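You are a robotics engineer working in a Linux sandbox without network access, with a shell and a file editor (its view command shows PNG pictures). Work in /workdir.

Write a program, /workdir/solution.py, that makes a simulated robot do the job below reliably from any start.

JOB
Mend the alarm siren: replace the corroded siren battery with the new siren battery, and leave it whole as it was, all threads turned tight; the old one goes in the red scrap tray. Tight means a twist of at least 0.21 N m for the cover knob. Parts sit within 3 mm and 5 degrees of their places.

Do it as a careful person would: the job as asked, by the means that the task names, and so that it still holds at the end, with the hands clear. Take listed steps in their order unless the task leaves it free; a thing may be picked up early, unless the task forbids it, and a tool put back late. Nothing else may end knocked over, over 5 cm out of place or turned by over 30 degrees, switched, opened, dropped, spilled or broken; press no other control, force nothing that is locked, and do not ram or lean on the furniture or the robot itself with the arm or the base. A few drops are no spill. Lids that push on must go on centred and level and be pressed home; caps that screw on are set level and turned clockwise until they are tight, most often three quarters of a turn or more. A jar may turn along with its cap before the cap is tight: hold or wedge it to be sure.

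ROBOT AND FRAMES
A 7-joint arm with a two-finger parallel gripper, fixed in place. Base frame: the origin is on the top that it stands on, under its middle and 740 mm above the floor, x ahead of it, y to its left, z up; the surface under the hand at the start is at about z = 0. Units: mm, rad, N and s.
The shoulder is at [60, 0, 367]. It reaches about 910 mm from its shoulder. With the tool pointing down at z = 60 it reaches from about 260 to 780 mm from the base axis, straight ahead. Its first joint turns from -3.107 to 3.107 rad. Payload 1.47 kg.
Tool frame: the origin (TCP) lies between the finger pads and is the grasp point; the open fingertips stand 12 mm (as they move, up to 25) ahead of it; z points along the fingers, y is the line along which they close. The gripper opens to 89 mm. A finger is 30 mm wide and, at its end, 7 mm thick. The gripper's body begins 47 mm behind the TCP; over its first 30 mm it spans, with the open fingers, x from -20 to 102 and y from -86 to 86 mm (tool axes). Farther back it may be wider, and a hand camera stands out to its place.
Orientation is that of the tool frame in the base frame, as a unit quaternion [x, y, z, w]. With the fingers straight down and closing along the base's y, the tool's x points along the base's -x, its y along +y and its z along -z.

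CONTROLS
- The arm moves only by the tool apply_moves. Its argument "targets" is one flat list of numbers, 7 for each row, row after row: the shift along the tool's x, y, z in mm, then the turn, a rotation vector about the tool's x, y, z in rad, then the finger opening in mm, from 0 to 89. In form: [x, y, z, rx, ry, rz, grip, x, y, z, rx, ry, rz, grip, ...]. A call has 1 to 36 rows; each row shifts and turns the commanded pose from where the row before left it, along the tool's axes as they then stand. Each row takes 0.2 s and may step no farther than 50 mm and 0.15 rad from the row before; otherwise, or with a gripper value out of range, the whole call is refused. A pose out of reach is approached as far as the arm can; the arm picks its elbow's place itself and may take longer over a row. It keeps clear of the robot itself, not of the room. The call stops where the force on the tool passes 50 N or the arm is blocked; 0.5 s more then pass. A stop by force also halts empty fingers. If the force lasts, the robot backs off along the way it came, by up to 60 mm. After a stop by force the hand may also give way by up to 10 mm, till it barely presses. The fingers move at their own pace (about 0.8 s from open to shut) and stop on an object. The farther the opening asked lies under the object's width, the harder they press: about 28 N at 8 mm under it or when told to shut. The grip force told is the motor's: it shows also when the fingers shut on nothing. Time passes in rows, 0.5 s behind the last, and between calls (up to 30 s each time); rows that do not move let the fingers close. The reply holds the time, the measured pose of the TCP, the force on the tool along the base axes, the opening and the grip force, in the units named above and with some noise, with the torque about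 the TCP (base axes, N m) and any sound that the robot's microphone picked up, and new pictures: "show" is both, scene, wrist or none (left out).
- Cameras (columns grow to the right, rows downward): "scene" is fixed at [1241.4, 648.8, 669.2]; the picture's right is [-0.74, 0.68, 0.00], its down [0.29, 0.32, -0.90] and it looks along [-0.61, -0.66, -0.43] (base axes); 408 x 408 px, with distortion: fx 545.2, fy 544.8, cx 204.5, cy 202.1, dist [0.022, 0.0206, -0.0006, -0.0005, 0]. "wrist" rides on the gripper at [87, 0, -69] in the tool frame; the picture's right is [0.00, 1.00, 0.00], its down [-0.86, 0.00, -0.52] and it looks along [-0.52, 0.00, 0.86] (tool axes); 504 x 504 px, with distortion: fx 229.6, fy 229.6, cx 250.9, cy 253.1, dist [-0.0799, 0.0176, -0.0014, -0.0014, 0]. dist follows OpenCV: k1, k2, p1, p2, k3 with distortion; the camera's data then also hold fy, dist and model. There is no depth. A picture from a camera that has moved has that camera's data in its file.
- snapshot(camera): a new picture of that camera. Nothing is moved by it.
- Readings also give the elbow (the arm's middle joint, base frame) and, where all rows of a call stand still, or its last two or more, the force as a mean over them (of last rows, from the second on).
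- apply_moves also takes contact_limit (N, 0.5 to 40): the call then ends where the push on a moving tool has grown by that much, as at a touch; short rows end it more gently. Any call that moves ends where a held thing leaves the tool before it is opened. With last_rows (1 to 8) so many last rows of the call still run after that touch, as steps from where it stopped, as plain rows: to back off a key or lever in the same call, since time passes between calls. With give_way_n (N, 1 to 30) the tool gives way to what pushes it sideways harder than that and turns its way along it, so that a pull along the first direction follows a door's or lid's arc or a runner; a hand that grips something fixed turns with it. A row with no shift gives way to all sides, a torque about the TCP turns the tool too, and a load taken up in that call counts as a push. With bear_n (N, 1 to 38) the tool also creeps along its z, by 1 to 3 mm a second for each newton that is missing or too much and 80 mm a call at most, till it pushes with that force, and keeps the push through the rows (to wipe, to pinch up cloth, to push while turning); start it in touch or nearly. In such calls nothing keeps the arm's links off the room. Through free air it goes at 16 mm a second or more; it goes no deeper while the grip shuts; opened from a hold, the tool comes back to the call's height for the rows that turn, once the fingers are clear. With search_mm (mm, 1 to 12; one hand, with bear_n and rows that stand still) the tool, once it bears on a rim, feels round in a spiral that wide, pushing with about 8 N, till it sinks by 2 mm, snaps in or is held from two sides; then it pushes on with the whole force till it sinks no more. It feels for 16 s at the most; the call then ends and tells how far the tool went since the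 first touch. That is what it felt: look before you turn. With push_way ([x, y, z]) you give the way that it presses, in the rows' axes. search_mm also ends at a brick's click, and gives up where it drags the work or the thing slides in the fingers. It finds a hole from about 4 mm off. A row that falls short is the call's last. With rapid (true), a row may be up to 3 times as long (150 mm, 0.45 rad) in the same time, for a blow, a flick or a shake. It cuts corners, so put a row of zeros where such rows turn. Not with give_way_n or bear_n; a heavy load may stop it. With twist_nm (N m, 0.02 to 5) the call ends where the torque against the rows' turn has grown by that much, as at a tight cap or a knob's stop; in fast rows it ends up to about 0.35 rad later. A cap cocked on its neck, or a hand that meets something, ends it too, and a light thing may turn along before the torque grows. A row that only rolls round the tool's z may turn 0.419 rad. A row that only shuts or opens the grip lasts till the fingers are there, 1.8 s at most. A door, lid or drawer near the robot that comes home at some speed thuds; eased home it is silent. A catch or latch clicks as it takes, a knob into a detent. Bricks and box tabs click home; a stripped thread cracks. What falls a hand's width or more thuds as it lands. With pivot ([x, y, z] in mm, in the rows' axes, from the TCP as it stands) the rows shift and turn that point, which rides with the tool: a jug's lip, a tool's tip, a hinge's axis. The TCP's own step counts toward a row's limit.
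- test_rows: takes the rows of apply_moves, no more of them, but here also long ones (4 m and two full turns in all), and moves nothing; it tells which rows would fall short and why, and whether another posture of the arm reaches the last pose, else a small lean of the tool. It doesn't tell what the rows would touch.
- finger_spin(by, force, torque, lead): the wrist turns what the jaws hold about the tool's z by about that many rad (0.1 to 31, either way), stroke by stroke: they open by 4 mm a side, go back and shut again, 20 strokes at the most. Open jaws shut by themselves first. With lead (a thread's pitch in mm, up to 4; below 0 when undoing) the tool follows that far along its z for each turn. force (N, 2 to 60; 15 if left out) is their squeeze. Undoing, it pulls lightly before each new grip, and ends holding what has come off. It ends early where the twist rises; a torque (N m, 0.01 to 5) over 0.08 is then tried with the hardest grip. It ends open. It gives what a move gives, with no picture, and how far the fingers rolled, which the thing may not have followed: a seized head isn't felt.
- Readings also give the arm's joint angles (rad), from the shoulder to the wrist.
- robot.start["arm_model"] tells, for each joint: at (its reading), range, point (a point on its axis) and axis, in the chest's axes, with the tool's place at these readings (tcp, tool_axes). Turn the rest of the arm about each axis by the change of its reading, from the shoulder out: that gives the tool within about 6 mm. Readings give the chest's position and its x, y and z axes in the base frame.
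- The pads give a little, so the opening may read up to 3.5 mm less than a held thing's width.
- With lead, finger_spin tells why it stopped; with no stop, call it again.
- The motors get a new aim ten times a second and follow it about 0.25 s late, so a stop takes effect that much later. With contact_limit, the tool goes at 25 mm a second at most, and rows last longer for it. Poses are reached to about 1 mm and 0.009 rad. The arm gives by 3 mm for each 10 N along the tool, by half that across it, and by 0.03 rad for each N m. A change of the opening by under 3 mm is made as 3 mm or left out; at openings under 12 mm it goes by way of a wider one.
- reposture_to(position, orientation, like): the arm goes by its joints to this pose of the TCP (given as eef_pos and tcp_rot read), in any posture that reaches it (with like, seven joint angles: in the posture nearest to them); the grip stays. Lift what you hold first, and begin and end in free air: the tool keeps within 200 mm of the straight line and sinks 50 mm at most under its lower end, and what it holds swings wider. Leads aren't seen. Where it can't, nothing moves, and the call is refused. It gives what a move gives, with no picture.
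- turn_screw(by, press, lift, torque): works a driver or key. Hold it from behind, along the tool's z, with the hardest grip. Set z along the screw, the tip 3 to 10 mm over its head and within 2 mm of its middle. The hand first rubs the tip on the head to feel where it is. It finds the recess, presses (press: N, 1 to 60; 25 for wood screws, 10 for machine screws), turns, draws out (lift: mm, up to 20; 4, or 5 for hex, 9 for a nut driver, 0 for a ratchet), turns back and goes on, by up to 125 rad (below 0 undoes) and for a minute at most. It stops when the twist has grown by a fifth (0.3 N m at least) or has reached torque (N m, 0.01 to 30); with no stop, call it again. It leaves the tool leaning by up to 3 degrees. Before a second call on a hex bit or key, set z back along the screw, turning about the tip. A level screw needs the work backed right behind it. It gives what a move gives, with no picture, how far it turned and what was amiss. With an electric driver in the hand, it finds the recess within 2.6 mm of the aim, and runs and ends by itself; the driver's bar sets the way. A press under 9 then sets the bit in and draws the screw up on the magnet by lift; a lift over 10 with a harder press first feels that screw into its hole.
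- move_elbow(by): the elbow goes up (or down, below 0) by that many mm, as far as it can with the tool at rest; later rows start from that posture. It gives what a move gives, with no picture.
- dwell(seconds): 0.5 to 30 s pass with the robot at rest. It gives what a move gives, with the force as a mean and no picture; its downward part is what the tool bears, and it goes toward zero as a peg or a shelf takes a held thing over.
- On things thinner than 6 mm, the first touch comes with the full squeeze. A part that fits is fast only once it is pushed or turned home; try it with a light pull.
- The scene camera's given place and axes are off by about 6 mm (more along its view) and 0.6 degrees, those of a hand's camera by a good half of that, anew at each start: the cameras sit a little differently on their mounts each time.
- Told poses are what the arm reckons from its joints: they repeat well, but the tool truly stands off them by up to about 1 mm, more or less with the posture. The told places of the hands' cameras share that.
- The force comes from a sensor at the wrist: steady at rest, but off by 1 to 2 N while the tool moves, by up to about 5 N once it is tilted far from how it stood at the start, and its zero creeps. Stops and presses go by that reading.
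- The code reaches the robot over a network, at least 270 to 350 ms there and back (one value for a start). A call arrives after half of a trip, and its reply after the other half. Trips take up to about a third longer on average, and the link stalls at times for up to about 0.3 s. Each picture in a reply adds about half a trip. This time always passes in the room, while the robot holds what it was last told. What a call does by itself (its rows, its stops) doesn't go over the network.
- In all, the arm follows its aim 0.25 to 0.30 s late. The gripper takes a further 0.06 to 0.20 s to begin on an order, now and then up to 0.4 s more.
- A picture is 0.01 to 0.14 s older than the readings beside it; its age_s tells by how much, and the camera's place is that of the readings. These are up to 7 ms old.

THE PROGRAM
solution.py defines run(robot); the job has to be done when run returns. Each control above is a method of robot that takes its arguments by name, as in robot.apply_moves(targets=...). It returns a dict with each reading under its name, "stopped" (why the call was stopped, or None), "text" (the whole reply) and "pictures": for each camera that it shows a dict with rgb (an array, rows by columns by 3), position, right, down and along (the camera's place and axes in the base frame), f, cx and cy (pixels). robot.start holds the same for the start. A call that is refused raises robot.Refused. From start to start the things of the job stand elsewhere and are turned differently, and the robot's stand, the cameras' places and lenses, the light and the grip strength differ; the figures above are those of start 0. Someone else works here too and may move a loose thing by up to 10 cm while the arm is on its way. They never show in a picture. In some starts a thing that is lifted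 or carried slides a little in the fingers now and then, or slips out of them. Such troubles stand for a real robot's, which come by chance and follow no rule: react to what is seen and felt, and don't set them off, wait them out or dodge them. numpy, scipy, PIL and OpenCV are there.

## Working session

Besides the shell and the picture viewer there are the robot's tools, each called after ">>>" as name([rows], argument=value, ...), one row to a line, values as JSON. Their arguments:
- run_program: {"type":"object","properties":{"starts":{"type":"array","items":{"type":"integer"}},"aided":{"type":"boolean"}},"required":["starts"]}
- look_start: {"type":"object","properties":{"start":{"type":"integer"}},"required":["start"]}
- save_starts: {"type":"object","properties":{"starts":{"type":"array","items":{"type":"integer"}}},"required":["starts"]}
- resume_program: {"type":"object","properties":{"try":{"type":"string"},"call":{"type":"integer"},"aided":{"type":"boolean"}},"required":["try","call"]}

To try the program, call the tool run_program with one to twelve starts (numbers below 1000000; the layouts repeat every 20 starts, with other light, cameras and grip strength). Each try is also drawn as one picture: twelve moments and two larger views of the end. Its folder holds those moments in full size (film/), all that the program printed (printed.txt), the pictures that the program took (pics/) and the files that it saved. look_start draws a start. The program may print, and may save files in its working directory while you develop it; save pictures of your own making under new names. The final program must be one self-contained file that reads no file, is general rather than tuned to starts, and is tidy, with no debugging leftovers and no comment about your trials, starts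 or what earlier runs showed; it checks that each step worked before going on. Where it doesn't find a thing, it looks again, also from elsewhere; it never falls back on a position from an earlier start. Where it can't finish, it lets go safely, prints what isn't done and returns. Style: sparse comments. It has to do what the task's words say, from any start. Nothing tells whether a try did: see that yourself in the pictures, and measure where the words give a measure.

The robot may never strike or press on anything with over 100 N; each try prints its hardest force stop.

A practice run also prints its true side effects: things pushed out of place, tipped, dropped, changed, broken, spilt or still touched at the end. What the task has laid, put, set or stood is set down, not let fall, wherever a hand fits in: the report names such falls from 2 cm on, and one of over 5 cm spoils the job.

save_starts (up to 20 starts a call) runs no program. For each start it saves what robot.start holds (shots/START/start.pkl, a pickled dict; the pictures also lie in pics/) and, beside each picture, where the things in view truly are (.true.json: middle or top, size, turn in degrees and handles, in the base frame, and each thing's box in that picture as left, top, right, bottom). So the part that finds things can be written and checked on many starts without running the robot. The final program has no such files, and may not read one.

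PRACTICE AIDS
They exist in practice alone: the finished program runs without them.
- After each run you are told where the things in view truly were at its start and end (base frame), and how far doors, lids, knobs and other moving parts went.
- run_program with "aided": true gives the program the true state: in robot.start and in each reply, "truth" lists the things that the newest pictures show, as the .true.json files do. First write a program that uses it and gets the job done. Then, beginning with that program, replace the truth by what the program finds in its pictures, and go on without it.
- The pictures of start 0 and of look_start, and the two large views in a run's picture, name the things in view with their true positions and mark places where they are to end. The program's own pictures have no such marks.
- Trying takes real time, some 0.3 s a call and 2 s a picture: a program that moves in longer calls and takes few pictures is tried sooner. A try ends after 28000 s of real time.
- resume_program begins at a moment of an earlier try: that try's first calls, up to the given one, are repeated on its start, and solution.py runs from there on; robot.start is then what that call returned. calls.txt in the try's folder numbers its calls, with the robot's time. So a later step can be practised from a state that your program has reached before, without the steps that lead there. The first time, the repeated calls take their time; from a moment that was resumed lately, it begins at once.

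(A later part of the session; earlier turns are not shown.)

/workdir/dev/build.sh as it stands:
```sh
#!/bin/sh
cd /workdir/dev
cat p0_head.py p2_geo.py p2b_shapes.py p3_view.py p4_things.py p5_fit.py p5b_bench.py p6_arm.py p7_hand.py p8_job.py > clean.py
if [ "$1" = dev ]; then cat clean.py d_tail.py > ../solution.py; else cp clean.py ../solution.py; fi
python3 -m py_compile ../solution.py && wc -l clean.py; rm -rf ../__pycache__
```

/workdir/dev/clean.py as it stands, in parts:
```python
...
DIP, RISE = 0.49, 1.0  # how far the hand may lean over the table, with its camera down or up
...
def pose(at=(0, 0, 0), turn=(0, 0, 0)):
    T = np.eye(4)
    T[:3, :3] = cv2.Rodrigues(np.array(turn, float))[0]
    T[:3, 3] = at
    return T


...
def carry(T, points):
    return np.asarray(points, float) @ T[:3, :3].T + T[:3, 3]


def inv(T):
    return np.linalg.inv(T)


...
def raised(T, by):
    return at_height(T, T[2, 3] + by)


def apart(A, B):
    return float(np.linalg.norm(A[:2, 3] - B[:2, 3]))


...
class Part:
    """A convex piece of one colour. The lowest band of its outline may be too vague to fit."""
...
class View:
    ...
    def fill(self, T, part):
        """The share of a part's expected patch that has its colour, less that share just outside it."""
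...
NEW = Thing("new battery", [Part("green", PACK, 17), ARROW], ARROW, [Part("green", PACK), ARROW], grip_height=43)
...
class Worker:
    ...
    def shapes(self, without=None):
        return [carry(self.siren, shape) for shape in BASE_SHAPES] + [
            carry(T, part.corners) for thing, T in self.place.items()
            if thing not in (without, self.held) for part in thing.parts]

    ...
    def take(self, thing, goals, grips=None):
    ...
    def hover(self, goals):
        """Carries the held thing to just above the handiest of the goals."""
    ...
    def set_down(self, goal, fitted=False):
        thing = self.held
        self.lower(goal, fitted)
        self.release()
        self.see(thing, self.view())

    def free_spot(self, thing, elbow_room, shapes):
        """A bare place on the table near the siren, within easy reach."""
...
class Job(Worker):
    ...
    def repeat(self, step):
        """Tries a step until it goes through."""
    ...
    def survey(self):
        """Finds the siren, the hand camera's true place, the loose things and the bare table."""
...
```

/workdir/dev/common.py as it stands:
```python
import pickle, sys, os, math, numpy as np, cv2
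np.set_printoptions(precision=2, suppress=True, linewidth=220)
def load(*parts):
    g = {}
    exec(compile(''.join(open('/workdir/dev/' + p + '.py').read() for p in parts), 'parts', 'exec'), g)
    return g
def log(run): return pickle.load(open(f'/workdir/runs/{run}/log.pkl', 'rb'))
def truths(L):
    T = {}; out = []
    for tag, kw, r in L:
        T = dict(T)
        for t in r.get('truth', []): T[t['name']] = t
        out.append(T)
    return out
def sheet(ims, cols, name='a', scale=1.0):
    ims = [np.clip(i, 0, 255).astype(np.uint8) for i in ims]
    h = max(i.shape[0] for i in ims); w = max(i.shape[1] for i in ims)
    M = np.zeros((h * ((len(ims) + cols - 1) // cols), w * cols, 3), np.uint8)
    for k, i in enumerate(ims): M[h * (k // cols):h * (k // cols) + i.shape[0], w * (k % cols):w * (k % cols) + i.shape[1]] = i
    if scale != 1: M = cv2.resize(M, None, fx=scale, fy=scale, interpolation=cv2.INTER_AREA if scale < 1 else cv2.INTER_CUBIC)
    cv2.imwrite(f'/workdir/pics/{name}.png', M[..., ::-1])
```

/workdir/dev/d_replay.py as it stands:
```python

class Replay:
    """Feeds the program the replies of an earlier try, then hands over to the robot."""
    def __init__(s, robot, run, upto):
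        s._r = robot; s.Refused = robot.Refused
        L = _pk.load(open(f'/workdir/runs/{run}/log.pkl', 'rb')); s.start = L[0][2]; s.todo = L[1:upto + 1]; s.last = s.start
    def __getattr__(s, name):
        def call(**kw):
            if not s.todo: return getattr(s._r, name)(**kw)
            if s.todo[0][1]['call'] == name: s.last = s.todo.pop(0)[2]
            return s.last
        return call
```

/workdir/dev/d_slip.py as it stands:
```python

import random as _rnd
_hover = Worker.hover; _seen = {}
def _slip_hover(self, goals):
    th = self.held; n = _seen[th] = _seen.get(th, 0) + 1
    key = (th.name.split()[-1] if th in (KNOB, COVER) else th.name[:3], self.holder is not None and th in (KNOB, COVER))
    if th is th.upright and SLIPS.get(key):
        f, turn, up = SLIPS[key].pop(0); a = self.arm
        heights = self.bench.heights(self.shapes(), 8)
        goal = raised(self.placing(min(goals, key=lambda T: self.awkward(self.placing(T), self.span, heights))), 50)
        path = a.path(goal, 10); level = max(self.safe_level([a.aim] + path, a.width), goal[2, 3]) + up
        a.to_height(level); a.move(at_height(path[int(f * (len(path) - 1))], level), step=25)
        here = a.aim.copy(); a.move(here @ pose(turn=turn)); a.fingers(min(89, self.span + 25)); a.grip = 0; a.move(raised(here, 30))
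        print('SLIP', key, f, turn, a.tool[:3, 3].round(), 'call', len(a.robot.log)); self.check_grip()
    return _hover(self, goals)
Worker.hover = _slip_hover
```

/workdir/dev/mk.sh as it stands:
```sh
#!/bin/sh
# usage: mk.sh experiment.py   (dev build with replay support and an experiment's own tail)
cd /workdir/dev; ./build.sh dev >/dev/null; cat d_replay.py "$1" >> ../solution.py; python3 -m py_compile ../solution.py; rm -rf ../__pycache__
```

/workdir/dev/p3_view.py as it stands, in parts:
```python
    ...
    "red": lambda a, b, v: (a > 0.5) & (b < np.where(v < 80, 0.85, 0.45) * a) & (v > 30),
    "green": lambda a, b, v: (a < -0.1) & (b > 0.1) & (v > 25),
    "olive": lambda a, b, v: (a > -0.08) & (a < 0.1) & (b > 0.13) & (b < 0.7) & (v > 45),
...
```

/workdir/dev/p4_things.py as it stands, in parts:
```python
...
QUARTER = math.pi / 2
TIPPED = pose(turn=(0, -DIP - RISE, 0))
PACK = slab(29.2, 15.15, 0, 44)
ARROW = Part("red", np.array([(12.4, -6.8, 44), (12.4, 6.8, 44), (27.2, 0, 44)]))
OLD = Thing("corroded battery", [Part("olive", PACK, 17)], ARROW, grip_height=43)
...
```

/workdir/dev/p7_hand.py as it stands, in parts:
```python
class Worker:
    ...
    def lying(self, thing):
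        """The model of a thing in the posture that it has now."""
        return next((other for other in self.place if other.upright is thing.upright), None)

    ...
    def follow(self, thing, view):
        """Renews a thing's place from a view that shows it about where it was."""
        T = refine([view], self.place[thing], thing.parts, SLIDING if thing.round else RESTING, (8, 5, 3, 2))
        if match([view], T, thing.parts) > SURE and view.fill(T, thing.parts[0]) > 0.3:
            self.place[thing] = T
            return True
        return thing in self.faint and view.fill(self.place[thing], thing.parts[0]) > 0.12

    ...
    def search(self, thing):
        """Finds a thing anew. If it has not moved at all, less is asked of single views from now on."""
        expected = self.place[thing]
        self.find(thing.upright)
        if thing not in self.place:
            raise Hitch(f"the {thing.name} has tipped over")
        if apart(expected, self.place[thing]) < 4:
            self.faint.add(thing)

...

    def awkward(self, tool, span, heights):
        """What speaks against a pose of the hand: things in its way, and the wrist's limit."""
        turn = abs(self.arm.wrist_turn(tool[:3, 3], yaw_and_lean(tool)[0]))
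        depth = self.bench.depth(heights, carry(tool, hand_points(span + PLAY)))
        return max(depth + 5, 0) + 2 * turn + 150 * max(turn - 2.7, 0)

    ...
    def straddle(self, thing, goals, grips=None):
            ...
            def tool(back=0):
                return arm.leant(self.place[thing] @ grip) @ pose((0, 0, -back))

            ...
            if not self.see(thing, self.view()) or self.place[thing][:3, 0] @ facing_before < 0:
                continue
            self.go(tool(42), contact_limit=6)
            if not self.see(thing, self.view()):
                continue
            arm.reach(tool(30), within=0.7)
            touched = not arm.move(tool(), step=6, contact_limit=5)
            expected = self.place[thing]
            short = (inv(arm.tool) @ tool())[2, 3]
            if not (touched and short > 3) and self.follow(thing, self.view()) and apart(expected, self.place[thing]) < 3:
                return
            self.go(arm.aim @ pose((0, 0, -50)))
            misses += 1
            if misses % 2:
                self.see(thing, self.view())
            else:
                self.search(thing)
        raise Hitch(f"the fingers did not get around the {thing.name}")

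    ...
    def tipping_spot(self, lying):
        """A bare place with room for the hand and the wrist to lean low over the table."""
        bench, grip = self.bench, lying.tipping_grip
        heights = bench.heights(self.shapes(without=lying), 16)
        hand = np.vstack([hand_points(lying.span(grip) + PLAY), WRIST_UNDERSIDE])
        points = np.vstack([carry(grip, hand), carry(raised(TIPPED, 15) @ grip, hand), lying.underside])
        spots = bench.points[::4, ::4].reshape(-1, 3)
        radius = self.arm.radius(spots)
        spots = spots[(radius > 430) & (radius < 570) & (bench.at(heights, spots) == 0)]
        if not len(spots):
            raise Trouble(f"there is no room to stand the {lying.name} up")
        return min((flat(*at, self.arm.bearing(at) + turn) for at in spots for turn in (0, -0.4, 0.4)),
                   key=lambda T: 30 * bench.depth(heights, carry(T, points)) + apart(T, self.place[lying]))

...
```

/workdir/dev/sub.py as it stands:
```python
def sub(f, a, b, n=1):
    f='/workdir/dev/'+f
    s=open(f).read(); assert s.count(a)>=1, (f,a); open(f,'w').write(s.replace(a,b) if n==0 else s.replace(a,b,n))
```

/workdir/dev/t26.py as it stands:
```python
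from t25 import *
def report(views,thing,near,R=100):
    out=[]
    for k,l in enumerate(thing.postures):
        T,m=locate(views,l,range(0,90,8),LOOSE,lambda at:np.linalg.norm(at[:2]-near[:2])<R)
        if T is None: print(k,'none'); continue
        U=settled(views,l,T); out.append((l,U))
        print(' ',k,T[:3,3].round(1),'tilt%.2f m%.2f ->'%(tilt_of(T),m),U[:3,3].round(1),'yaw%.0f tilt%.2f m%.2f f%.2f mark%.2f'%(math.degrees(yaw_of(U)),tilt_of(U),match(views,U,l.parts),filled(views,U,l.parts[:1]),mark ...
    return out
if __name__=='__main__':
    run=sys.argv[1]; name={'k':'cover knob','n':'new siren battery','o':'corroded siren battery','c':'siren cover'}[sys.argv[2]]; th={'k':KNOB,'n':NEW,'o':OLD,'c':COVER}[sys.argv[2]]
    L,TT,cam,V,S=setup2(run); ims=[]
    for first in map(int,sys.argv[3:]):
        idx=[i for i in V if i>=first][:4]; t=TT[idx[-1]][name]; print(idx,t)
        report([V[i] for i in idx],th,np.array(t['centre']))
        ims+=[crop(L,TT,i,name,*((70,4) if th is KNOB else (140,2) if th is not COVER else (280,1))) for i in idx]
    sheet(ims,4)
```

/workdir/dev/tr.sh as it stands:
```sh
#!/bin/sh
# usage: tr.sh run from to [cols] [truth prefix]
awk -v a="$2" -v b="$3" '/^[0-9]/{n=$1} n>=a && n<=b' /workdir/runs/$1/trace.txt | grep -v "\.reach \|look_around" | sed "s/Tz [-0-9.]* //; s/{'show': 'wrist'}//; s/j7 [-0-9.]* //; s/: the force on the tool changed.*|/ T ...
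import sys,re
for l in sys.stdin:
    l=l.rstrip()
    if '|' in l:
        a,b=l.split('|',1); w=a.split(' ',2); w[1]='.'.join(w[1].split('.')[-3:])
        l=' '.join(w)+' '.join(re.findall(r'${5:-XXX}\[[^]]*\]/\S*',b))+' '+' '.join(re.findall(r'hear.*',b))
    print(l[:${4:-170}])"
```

View /workdir/pics/a.png

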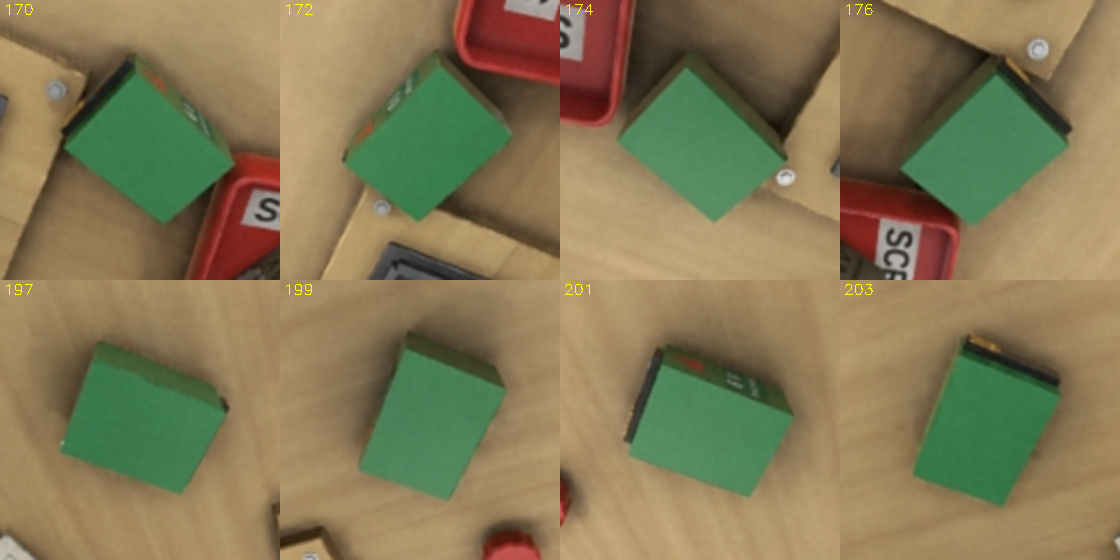

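```bash
cd /workdir/dev; python3 - <<'E'
from sub import sub
sub('p3_view.py','''    "green":''','''    "reddish": lambda a, b, v: (a > 0.36) & (v > 30),
    "green":''')
sub('p4_things.py','ARROW = Part("red",','ARROW = Part("reddish",')
E
./build.sh dev; python3 t26.py 022_start1 n 161 170 196 222 | cut -c1-150 | grep -v "^  [135]"; python3 t8.py 012_start3 012_start6 > /tmp/after2.txt; diff /tmp/after.txt /tmp/after2.txt | grep '^[<>]' | sort -k2,2 -s | cut -c1-120 | head -40
```

```text
1228 clean.py
[162, 164, 166, 168] {'name': 'new siren battery', 'centre': [608.0, -188.0, 16.0], 'size': [30.0, 62.0, 44.0], 'yaw': 163.0, 'tilt': 90, 'foot_top_z'
  0 [ 612.3 -178.3    4.1] tilt0.19 m0.36 -> [ 612.4 -184.4    3.7] yaw-15 tilt0.00 m0.28 f0.73 mark0.71
  2 [ 609.6 -188.     1.1] tilt0.03 m0.95 -> [ 610.4 -188.3    0. ] yaw73 tilt0.00 m0.87 f0.94 mark0.72
  4 [ 609.6 -188.     1.1] tilt0.03 m0.95 -> [ 610.4 -188.4    0. ] yaw73 tilt0.00 m0.87 f0.94 mark0.00
[170, 172, 174, 176] {'name': 'new siren battery', 'centre': [608.0, -188.0, 16.0], 'size': [30.0, 62.0, 44.0], 'yaw': 163.0, 'tilt': 90, 'foot_top_z'
  0 [ 607.3 -188.6    1.5] tilt0.05 m0.38 -> [ 608.8 -187.9    0. ] yaw163 tilt0.00 m0.37 f0.88 mark0.00
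  2 [ 609.3 -188.     0.9] tilt0.04 m0.96 -> [ 609.9 -188.1    0. ] yaw73 tilt0.00 m0.97 f0.94 mark0.39
  4 [ 609.3 -188.     0.9] tilt0.04 m0.96 -> [ 609.9 -188.1    0. ] yaw73 tilt0.00 m0.97 f0.94 mark0.00
[197, 199, 201, 203] {'name': 'new siren battery', 'centre': [249.0, -392.0, 15.0], 'size': [30.0, 62.0, 44.0], 'yaw': -83.0, 'tilt': 90, 'foot_top_z'
  0 [ 254.6 -386.    -2.7] tilt0.33 m0.25 -> [ 249.  -390.6   -3.8] yaw37 tilt0.00 m0.20 f0.73 mark0.00
  2 [ 247.5 -393.2    0.3] tilt0.01 m1.00 -> [ 247.6 -393.1    0. ] yaw-41 tilt0.00 m0.99 f0.98 mark0.75
  4 [ 247.5 -393.2    0.3] tilt0.01 m1.00 -> [ 247.6 -393.1    0. ] yaw139 tilt0.00 m0.99 f0.98 mark0.00
[223, 225, 227, 229] {'name': 'new siren battery', 'centre': [248.0, -393.0, 15.0], 'size': [30.0, 62.0, 44.0], 'yaw': 97.0, 'tilt': 90, 'foot_top_z':
  0 [ 257.1 -385.9   -2.8] tilt0.31 m0.29 -> [ 251.3 -388.8   -3.8] yaw39 tilt0.00 m0.21 f0.73 mark0.00
  2 [ 249.2 -390.9    0.1] tilt0.01 m1.00 -> [ 249.4 -390.9    0. ] yaw139 tilt0.00 m1.00 f0.99 mark0.75
  4 [ 249.2 -390.9    0.1] tilt0.01 m1.00 -> [ 249.4 -390.9    0. ] yaw139 tilt0.00 m1.00 f0.99 mark0.00
<    44 look corroded si z170 [-3.   0.6  0. ]   0.2 m0.93 f0.75 marks [0.42, 0.0]
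>    44 look corroded si z170 [-3.   0.6  0. ]   0.2 m0.93 f0.75 marks [0.44, 0.0]
<    47 look corroded si z170 [-0.2 -0.3  0. ]  -0.2 m0.96 f0.70 marks [0.39, 0.0]
>    47 look corroded si z170 [-0.2 -0.3  0. ]  -0.2 m0.96 f0.70 marks [0.47, 0.0]
<    49 look corroded si z101 [-0.9 -0.2  0. ]   0.0 m0.94 f0.66 marks [0.5, 0.0]
>    49 look corroded si z101 [-0.9 -0.2  0. ]   0.0 m0.94 f0.66 marks [0.67, 0.0]
<    49 look corroded si z101 [-0.8  0.4  0. ]   0.1 m0.93 f0.65 marks [0.5, 0.0]
>    49 look corroded si z101 [-0.8  0.4  0. ]   0.1 m0.93 f0.65 marks [0.61, 0.0]
<    59 left corroded si z 94 [-1.2  0.4  0. ]  -0.5 m0.82 f0.72 marks [0.64, 0.0]
>    59 left corroded si z 94 [-1.2  0.4  0. ]  -0.5 m0.82 f0.72 marks [0.67, 0.0]
<    60 left corroded si z 88 [-1.5 -0.6  0. ]  -0.1 m0.57 f0.59 marks [0.56, 0.0]
>    60 left corroded si z 88 [-1.5 -0.6  0. ]  -0.1 m0.57 f0.59 marks [0.64, 0.0]
<    61 look new siren b z170 [-0.3  0.   0. ]  -0.1 m0.94 f0.81 marks [0.67, 0.0]
>    61 look new siren b z170 [-0.4  0.   0. ]  -0.1 m0.97 f0.93 marks [0.92, 0.0]
<    62 look new siren b z170 [ 0.4 -0.1  0. ]   0.1 m0.84 f0.70 marks [0.44, 0.0]
>    62 look new siren b z170 [ 0.5 -0.1  0. ]   0.1 m0.91 f0.87 marks [0.78, 0.0]
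<    65 look new siren b z 84 [ 0.9 -0.2  0. ]   0.2 m0.97 f0.85 marks [0.78, 0.0]
>    65 look new siren b z 84 [ 0.9 -0.2  0. ]   0.2 m0.97 f0.95 marks [0.97, 0.0]
<    66 look new siren b z 85 [0.3 0.1 0. ]  -0.3 m0.97 f0.94 marks [0.92, 0.0]
>    66 look new siren b z 85 [0.4 0.1 0. ]  -0.3 m0.97 f0.97 marks [0.97, 0.0]
<    78 left new siren b z100 [ 1.  -0.9  0. ]   0.1 m0.77 f0.93 marks [0.92, 0.0]
>    78 left new siren b z100 [ 1.1 -0.9  0. ]   0.1 m0.81 f0.96 marks [0.97, 0.0]
<    78 left new siren b z100 [1.1 1.4 0. ]  -0.0 m0.87 f0.87 marks [0.78, 0.0]
>    78 left new siren b z100 [1.1 1.4 0. ]   0.0 m0.93 f0.98 marks [1.0, 0.0]
<  new [0.2 0.1 0. ]   0.1 m0.83
>  new [0.2 0.1 0. ]   0.0 m0.87
<  new [0.6 0.3 0. ]  -0.3 m0.81
>  new [0.5 0.4 0. ]  -0.1 m0.88
<  tray [-1.  -1.6 -0. ]  -0.1 m0.99 1.6983680725097656
>  tray [-1.  -1.6 -0. ]  -0.1 m0.99 1.2207398414611816
<  tray [-0.3  2.1 -0. ] -180.0 m1.01 1.20174241065979
>  tray [-0.3  2.1 -0. ] -180.0 m1.01 0.9747970104217529
```

```bash
cd /workdir/dev; cat > e4.py <<'E'
BUDGET = 420
SLIPS = {('new', False): [(0.9, (0.75, 0, 0), 40), (0.9, (0, 1.1, 0), 60), (0.9, (1.2, 0, 0), 130)]}
def _run(robot):
    job = Job(robot); job.survey()
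    def step():
        goal = job.free_spot(NEW, 120, job.shapes(without=NEW))
        job.take(NEW, [goal]); job.set_down(job.hover([goal]))
    job.repeat(step)
E
cat d_slip.py e4.py > e4x.py; ./mk.sh e4x.py
```

```text
(no output)
```

>>> run_program(starts=[3], aided=true)

```text
start 3: the program ran to its end; ended at 600 s after 262 calls; force stops 0; side effects: sr battery is still touched; picture: runs/023_start3/film.png
truly, at the start (base frame, mm): new siren battery middle [186.0, 508.0, 22.0], turned 137.0 degrees; siren cover middle [310.0, 350.0, 59.0], turned -90.0 degrees; cover knob middle [310.0, 288.0, 85.0], turned -90.0 degrees; scrap top [257.0, 648.0, 4.0], turned 60.0 degrees; red scrap tray middle [257.0, 648.0, 15.0], turned 60.0 degrees
truly, at the end (base frame, mm): new siren battery middle [77.0, 426.0, 97.0], turned -69.0 degrees; siren cover middle [310.0, 350.0, 59.0], turned -90.0 degrees; cover knob middle [310.0, 288.0, 85.0], turned -90.0 degrees; scrap top [257.0, 648.0, 4.0], turned 60.0 degrees; red scrap tray middle [257.0, 648.0, 15.0], turned 60.0 degrees
SLIP ('new', False) 0.9 (0.75, 0, 0) [ 82. 369. 163.] call 32
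   FOUND new battery posture 4 (78.2 422.2 0.0 y46.9 t0.0) ([79.0, 421.0, 15.0], -96.0, 90)
Trying again: the new battery has tipped over.
   FOUND new battery posture 4 (70.6 439.6 0.0 y111.7 t0.0) ([72.0, 441.0, 15.0], -27.0, 90)
Trying again: the new battery did not come down on its place.
   FOUND new battery posture 4 (69.8 441.1 0.0 y110.7 t0.0) ([71.0, 442.0, 15.0], -28.0, 90)
Trying again: the new battery did not come down on its place.
   FOUND new battery posture 4 (69.3 442.9 0.0 y111.0 t0.0) ([71.0, 444.0, 15.0], -27.0, 90)
Trying again: the new battery did not come down on its place.
   FOUND new battery posture 4 (70.2 441.0 0.0 y111.6 t0.0) ([72.0, 442.0, 15.0], -27.0, 90)
Trying again: the new battery did not come down on its place.
   FOUND new battery posture 4 (69.2 441.4 0.0 y111.0 t0.0) ([71.0, 443.0, 15.0], -27.0, 90)
Traceback (most recent call last):
  File "solution.py", line 1282, in run
    try: _run(r)
         ~~~~^^^
  File "solution.py", line 1320, in _run
    job.repeat(step)
    ~~~~~~~~~~^^^^^^
  File "solution.py", line 1027, in repeat
    self.stand_up(thing)
    ~~~~~~~~~~~~~^^^^^^^
  File "solution.py", line 1006, in stand_up
    self.tip_up(self.lying(thing))
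    ~~~~~~~~~~~^^^^^^^^^^^^^^^^^^^
  File "solution.py", line 998, in tip_up
    self.lower(self.hover([spot @ TIPPED]))
    ~~~~~~~~~~^^^^^^^^^^^^^^^^^^^^^^^^^^^^^
  File "solution.py", line 1261, in inner
    r = f(self, *a, **k); after(self, r, *a, **k); return r
  File "solution.py", line 947, in lower
    raise Hitch(f"the {self.held.name} did not come down on its place")
<run_path>.Hitch: the new battery did not come down on its place
```

```bash
cd /workdir/dev; ./tr.sh 023_start3 66 105 180 new
```

```text
66 tip_up.release.go t157 [71.8, 439.1, 75.1] yaw111.8 [0.003, -0.002] F [0.5, 0.0, -0.1] w 79.2  
 FOUND new battery posture 4 (70.6 439.6 0.0 y111.7 t0.0) ([72.0, 441.0, 15.0], -27.0, 90)
76 straddle.travel.go t190 [70.1, 439.7, 164.3] yaw111.7 [0.174, -0.435] F [1.6, 0.6, -0.7] w 78.9  
77 tip_up.take.straddle t191 [70.0, 439.6, 164.3] yaw111.5 [0.175, -0.434] F [1.3, 0.5, -1.0] w 78.9 new[72, 441, 15]/-27/90 
 follow new battery True m1.00 f0.97 (70.3 440.4 0.0 y112.0 t0.0)
78 take.straddle.go t196 [62.9, 458.4, 64.5] yaw112.0 [0.179, -0.439] F [0.7, 1.1, -0.9] w 78.9 {cl6}  
79 tip_up.take.straddle t198 [63.3, 458.3, 65.0] yaw111.7 [0.178, -0.437] F [1.4, 0.6, -0.5] w 78.9 new[72, 441, 15]/-27/90 
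 follow new battery True m1.00 f0.95 (70.5 439.8 0.0 y111.9 t0.0)
81 tip_up.take.straddle t201 [70.5, 439.4, 27.9] yaw111.7 [0.178, -0.437] F [0.9, 0.4, -0.8] w 78.9 {cl5}  
82 tip_up.take.straddle t202 [70.2, 439.7, 28.2] yaw111.7 [0.178, -0.437] F [1.3, 0.6, -0.8] w 78.9 new[72, 441, 15]/-27/90 
 follow new battery True m0.93 f0.94 (71.5 437.4 0.0 y109.9 t0.0)
83 tip_up.take.fingers t204 [70.2, 439.8, 28.3] yaw111.8 [0.175, -0.437] F [1.0, 0.4, -0.2] w 62.1  
84 hover.travel.go t206 [70.5, 439.7, 57.9] yaw111.8 [0.175, -0.437] F [1.2, 0.4, -2.4] w 62.1 {cl12}  
85 hover.travel.go t210 [82.3, 413.4, 76.9] yaw111.2 [-0.309, 0.781] F [-0.9, -1.1, 0.4] w 62.1  
86 hover.travel.mind_elbow t211 [82.1, 413.6, 76.6] yaw111.4 [-0.31, 0.784] F [-0.8, -1.0, 0.5] w 62.1 {'by': 400}  
87 _slip_hover.hover.check_hold t212 [82.1, 413.6, 76.7] yaw111.3 [-0.311, 0.783] F [-0.6, -1.2, 0.3] w 62.1 new[77, 426, 75]/-68/5 
 hold new battery [11. 0. 27.5] yaw-0.0 [-0.471 0. ] m0.76 (71.4 440.6 71.2 y109.3 t85.5)
88 tip_up.lower.go t214 [82.2, 413.5, 67.6] yaw111.3 [-0.311, 0.783] F [-0.9, -1.1, 0.9] w 62.1 {cl6}  
93 tip_up.lower.check_hold t219 [82.1, 413.5, 67.8] yaw111.3 [-0.311, 0.783] F [-0.8, -1.1, 0.7] w 62.1 new[77, 426, 66]/-68/5 
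 hold new battery [11.1 0. 27.3] yaw0.0 [-0.471 -0. ] m0.76 (71.4 440.5 62.4 y109.2 t85.5)
94 tip_up.lower t225 [82.1, 413.5, 67.8] yaw111.3 [-0.311, 0.783] F [-0.8, -1.1, 0.9] w 62.1 {cl4}  
95 tip_up.lower.go t227 [82.4, 413.4, 98.1] yaw111.4 [-0.309, 0.784] F [-1.2, -1.1, 0.5] w 62.1  
96 hover.travel.go t230 [71.0, 442.8, 79.5] yaw111.4 [0.178, -0.441] F [1.3, 0.4, -2.0] w 62.1  
97 _slip_hover.hover.check_hold t231 [70.9, 442.5, 79.1] yaw111.4 [0.177, -0.44] F [1.3, 0.6, -2.3] w 62.1 new[71, 443, 66]/114/90 
 hold new battery [11.1 0. 26.1] yaw0.0 [-0.471 -0. ] m0.92 (72.0 440.1 50.9 y111.5 t0.3)
98 tip_up.lower.go t233 [70.8, 442.7, 52.0] yaw111.3 [0.176, -0.44] F [1.1, 0.5, -2.2] w 62.1 {cl6}  
103 tip_up.lower.check_hold t239 [71.7, 442.1, 50.0] yaw111.1 [0.164, -0.443] F [1.2, 0.7, -2.3] w 62.1 new[71, 442, 37]/33/90 
 hold new battery [11.1 0. 26. ] yaw-0.1 [-0.471 0.001] m0.92 (72.5 439.7 21.8 y111.0 t0.4)
104 tip_up.lower t243 [71.5, 442.2, 28.7] yaw111.1 [0.166, -0.441] F [1.3, 1.0, -0.6] w 62.1 {cl4} stopped in row 13 TOUCH  
 lowered new battery gap0.4 off0.3
105 tip_up.release.fingers t244 [71.8, 441.3, 28.6] yaw111.1 [0.166, -0.441] F [1.5, 0.7, -0.5] w 79.5  
```

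```bash
cd /workdir/dev; python3 - <<'E'
from common import *
L=log('023_start3')
for i in (85,88,94): print(i,[l for l in L[i][2]['text'].split('\n') if 'reach' in l or 'joint a' in l or 'elbow' in l])
L=log('020_start7')
for i in (101,107): print(i,[l for l in L[i][2]['text'].split('\n') if 'reach' in l or 'joint a' in l or 'elbow' in l])
E
```

```text
85 ['joint angles: [0.796, 0.972, 0.243, 2.653, -0.7, -1.159, -0.545]', 'elbow: [240.0, 202.0, 490.1]']
88 ['joint angles: [0.799, 1.016, 0.237, 2.628, -0.703, -1.175, -0.56]', 'elbow: [244.1, 205.9, 478.0]', "out of reach, approached as far as the arm can: row 1 (row 1: the arm would meet the robot's body; short by 4.0 mm and 0.0 rad)"]
94 ['joint angles: [0.799, 1.014, 0.237, 2.628, -0.703, -1.175, -0.56]', 'elbow: [244.1, 205.9, 478.0]']
101 ['joint angles: [-1.74, 1.073, 0.344, 2.698, -0.04, -1.56, -0.387]', 'elbow: [30.1, -280.1, 462.9]']
107 ['joint angles: [-0.206, 1.689, -0.733, 2.587, 0.237, -1.478, 1.279]', 'elbow: [333.1, -92.8, 294.2]']
```

```bash
cd /workdir/dev; python3 - <<'E'
from sub import sub
sub('p4_things.py','TIPPED = pose(turn=(0, -DIP - RISE, 0))','TIPPED = pose((110, 0, 0), (0, -DIP - RISE, 0))')
sub('p7_hand.py','''carry(raised(TIPPED, 15) @ grip, hand), lying.underside])''','''carry(raised(TIPPED, 15) @ grip, hand),
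                            lying.underside, 1.5 * lying.underside + TIPPED[:3, 3]])''')
sub('p7_hand.py','(radius > 430) & (radius < 570)','(radius > 440) & (radius < 560)')
E
./mk.sh e4x.py
```

```text
(no output)
```

>>> run_program(starts=[5], aided=true)

```text
start 5: the program ran to its end; ended at 1032 s after 420 calls; force stops 0; side effects: none; picture: runs/024_start5/film.png
truly, at the start (base frame, mm): new siren battery middle [433.0, 404.0, 22.0], turned -164.0 degrees; siren cover middle [396.0, 170.0, 59.0], turned -135.0 degrees; cover knob middle [352.0, 126.0, 85.0], turned -135.0 degrees; scrap top [636.0, 410.0, 4.0], turned -135.0 degrees; leaflet middle [615.0, -45.0, 133.0], turned -139.0 degrees; red scrap tray middle [636.0, 410.0, 15.0], turned -135.0 degrees
truly, at the end (base frame, mm): new siren battery middle [233.0, 409.0, 15.0], turned 26.0 degrees; siren cover middle [396.0, 170.0, 59.0], turned -135.0 degrees; cover knob middle [352.0, 126.0, 85.0], turned -135.0 degrees; scrap top [636.0, 410.0, 4.0], turned -135.0 degrees; red scrap tray middle [636.0, 410.0, 15.0], turned -135.0 degrees
33.0, 409.0, 15.0], 26.0, 90)
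Trying again: the fingers did not get around the new battery.
   FOUND new battery posture 2 (234.2 408.2 0.0 y67.6 t0.0) ([233.0, 409.0, 15.0], 26.0, 90)
   FOUND new battery posture 2 (234.3 408.4 0.0 y67.5 t0.0) ([233.0, 409.0, 15.0], 26.0, 90)
   FOUND new battery posture 2 (234.4 408.3 0.0 y67.5 t0.0) ([233.0, 409.0, 15.0], 26.0, 90)
Trying again: the fingers did not get around the new battery.
   FOUND new battery posture 2 (234.3 408.6 0.0 y67.6 t0.0) ([233.0, 409.0, 15.0], 26.0, 90)
   FOUND new battery posture 2 (234.4 408.3 0.0 y67.5 t0.0) ([233.0, 409.0, 15.0], 26.0, 90)
   FOUND new battery posture 2 (234.3 408.5 0.0 y67.5 t0.0) ([233.0, 409.0, 15.0], 26.0, 90)
Trying again: the fingers did not get around the new battery.
   FOUND new battery posture 2 (234.3 408.3 0.0 y67.6 t0.0) ([233.0, 409.0, 15.0], 26.0, 90)
   FOUND new battery posture 2 (234.4 408.2 0.0 y67.5 t0.0) ([233.0, 409.0, 15.0], 26.0, 90)
   FOUND new battery posture 2 (234.4 408.4 0.0 y67.6 t0.0) ([233.0, 409.0, 15.0], 26.0, 90)
Trying again: the fingers did not get around the new battery.
   FOUND new battery posture 2 (234.1 408.4 0.0 y67.6 t0.0) ([233.0, 409.0, 15.0], 26.0, 90)
Traceback (most recent call last):
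  File "solution.py", line 1283, in run
    try: _run(r)
         ~~~~^^^
  File "solution.py", line 1321, in _run
    job.repeat(step)
    ~~~~~~~~~~^^^^^^
  File "solution.py", line 1028, in repeat
    self.stand_up(thing)
    ~~~~~~~~~~~~~^^^^^^^
  File "solution.py", line 1007, in stand_up
    self.tip_up(self.lying(thing))
    ~~~~~~~~~~~^^^^^^^^^^^^^^^^^^^
  File "solution.py", line 998, in tip_up
    self.take(lying, [spot], [lying.tipping_grip])
    ~~~~~~~~~^^^^^^^^^^^^^^^^^^^^^^^^^^^^^^^^^^^^^
  File "solution.py", line 869, in take
    self.straddle(thing, goals, grips)
    ~~~~~~~~~~~~~^^^^^^^^^^^^^^^^^^^^^
  File "solution.py", line 852, in straddle
    arm.reach(tool(30), within=0.7)
    ~~~~~~~~~^^^^^^^^^^^^^^^^^^^^^^
  File "solution.py", line 666, in reach
    self.send([pose(-0.9 * miss) @ self.aim])
    ~~~~~~~~~^^^^^^^^^^^^^^^^^^^^^^^^^^^^^^^^
  File "solution.py", line 635, in send
    self.read(self.robot.apply_moves(targets=[float(v) for v in rows], **options))
              ~~~~~~~~~~~~~~~~~~~~~~^^^^^^^^^^^^^^^^^^^^^^^^^^^^^^^^^^^^^^^^^^^^^
  File "solution.py", line 1248, in call
    if len(s.log) > BUDGET: raise RuntimeError('budget')
                            ^^^^^^^^^^^^^^^^^^^^^^^^^^^^
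RuntimeError: budget
```

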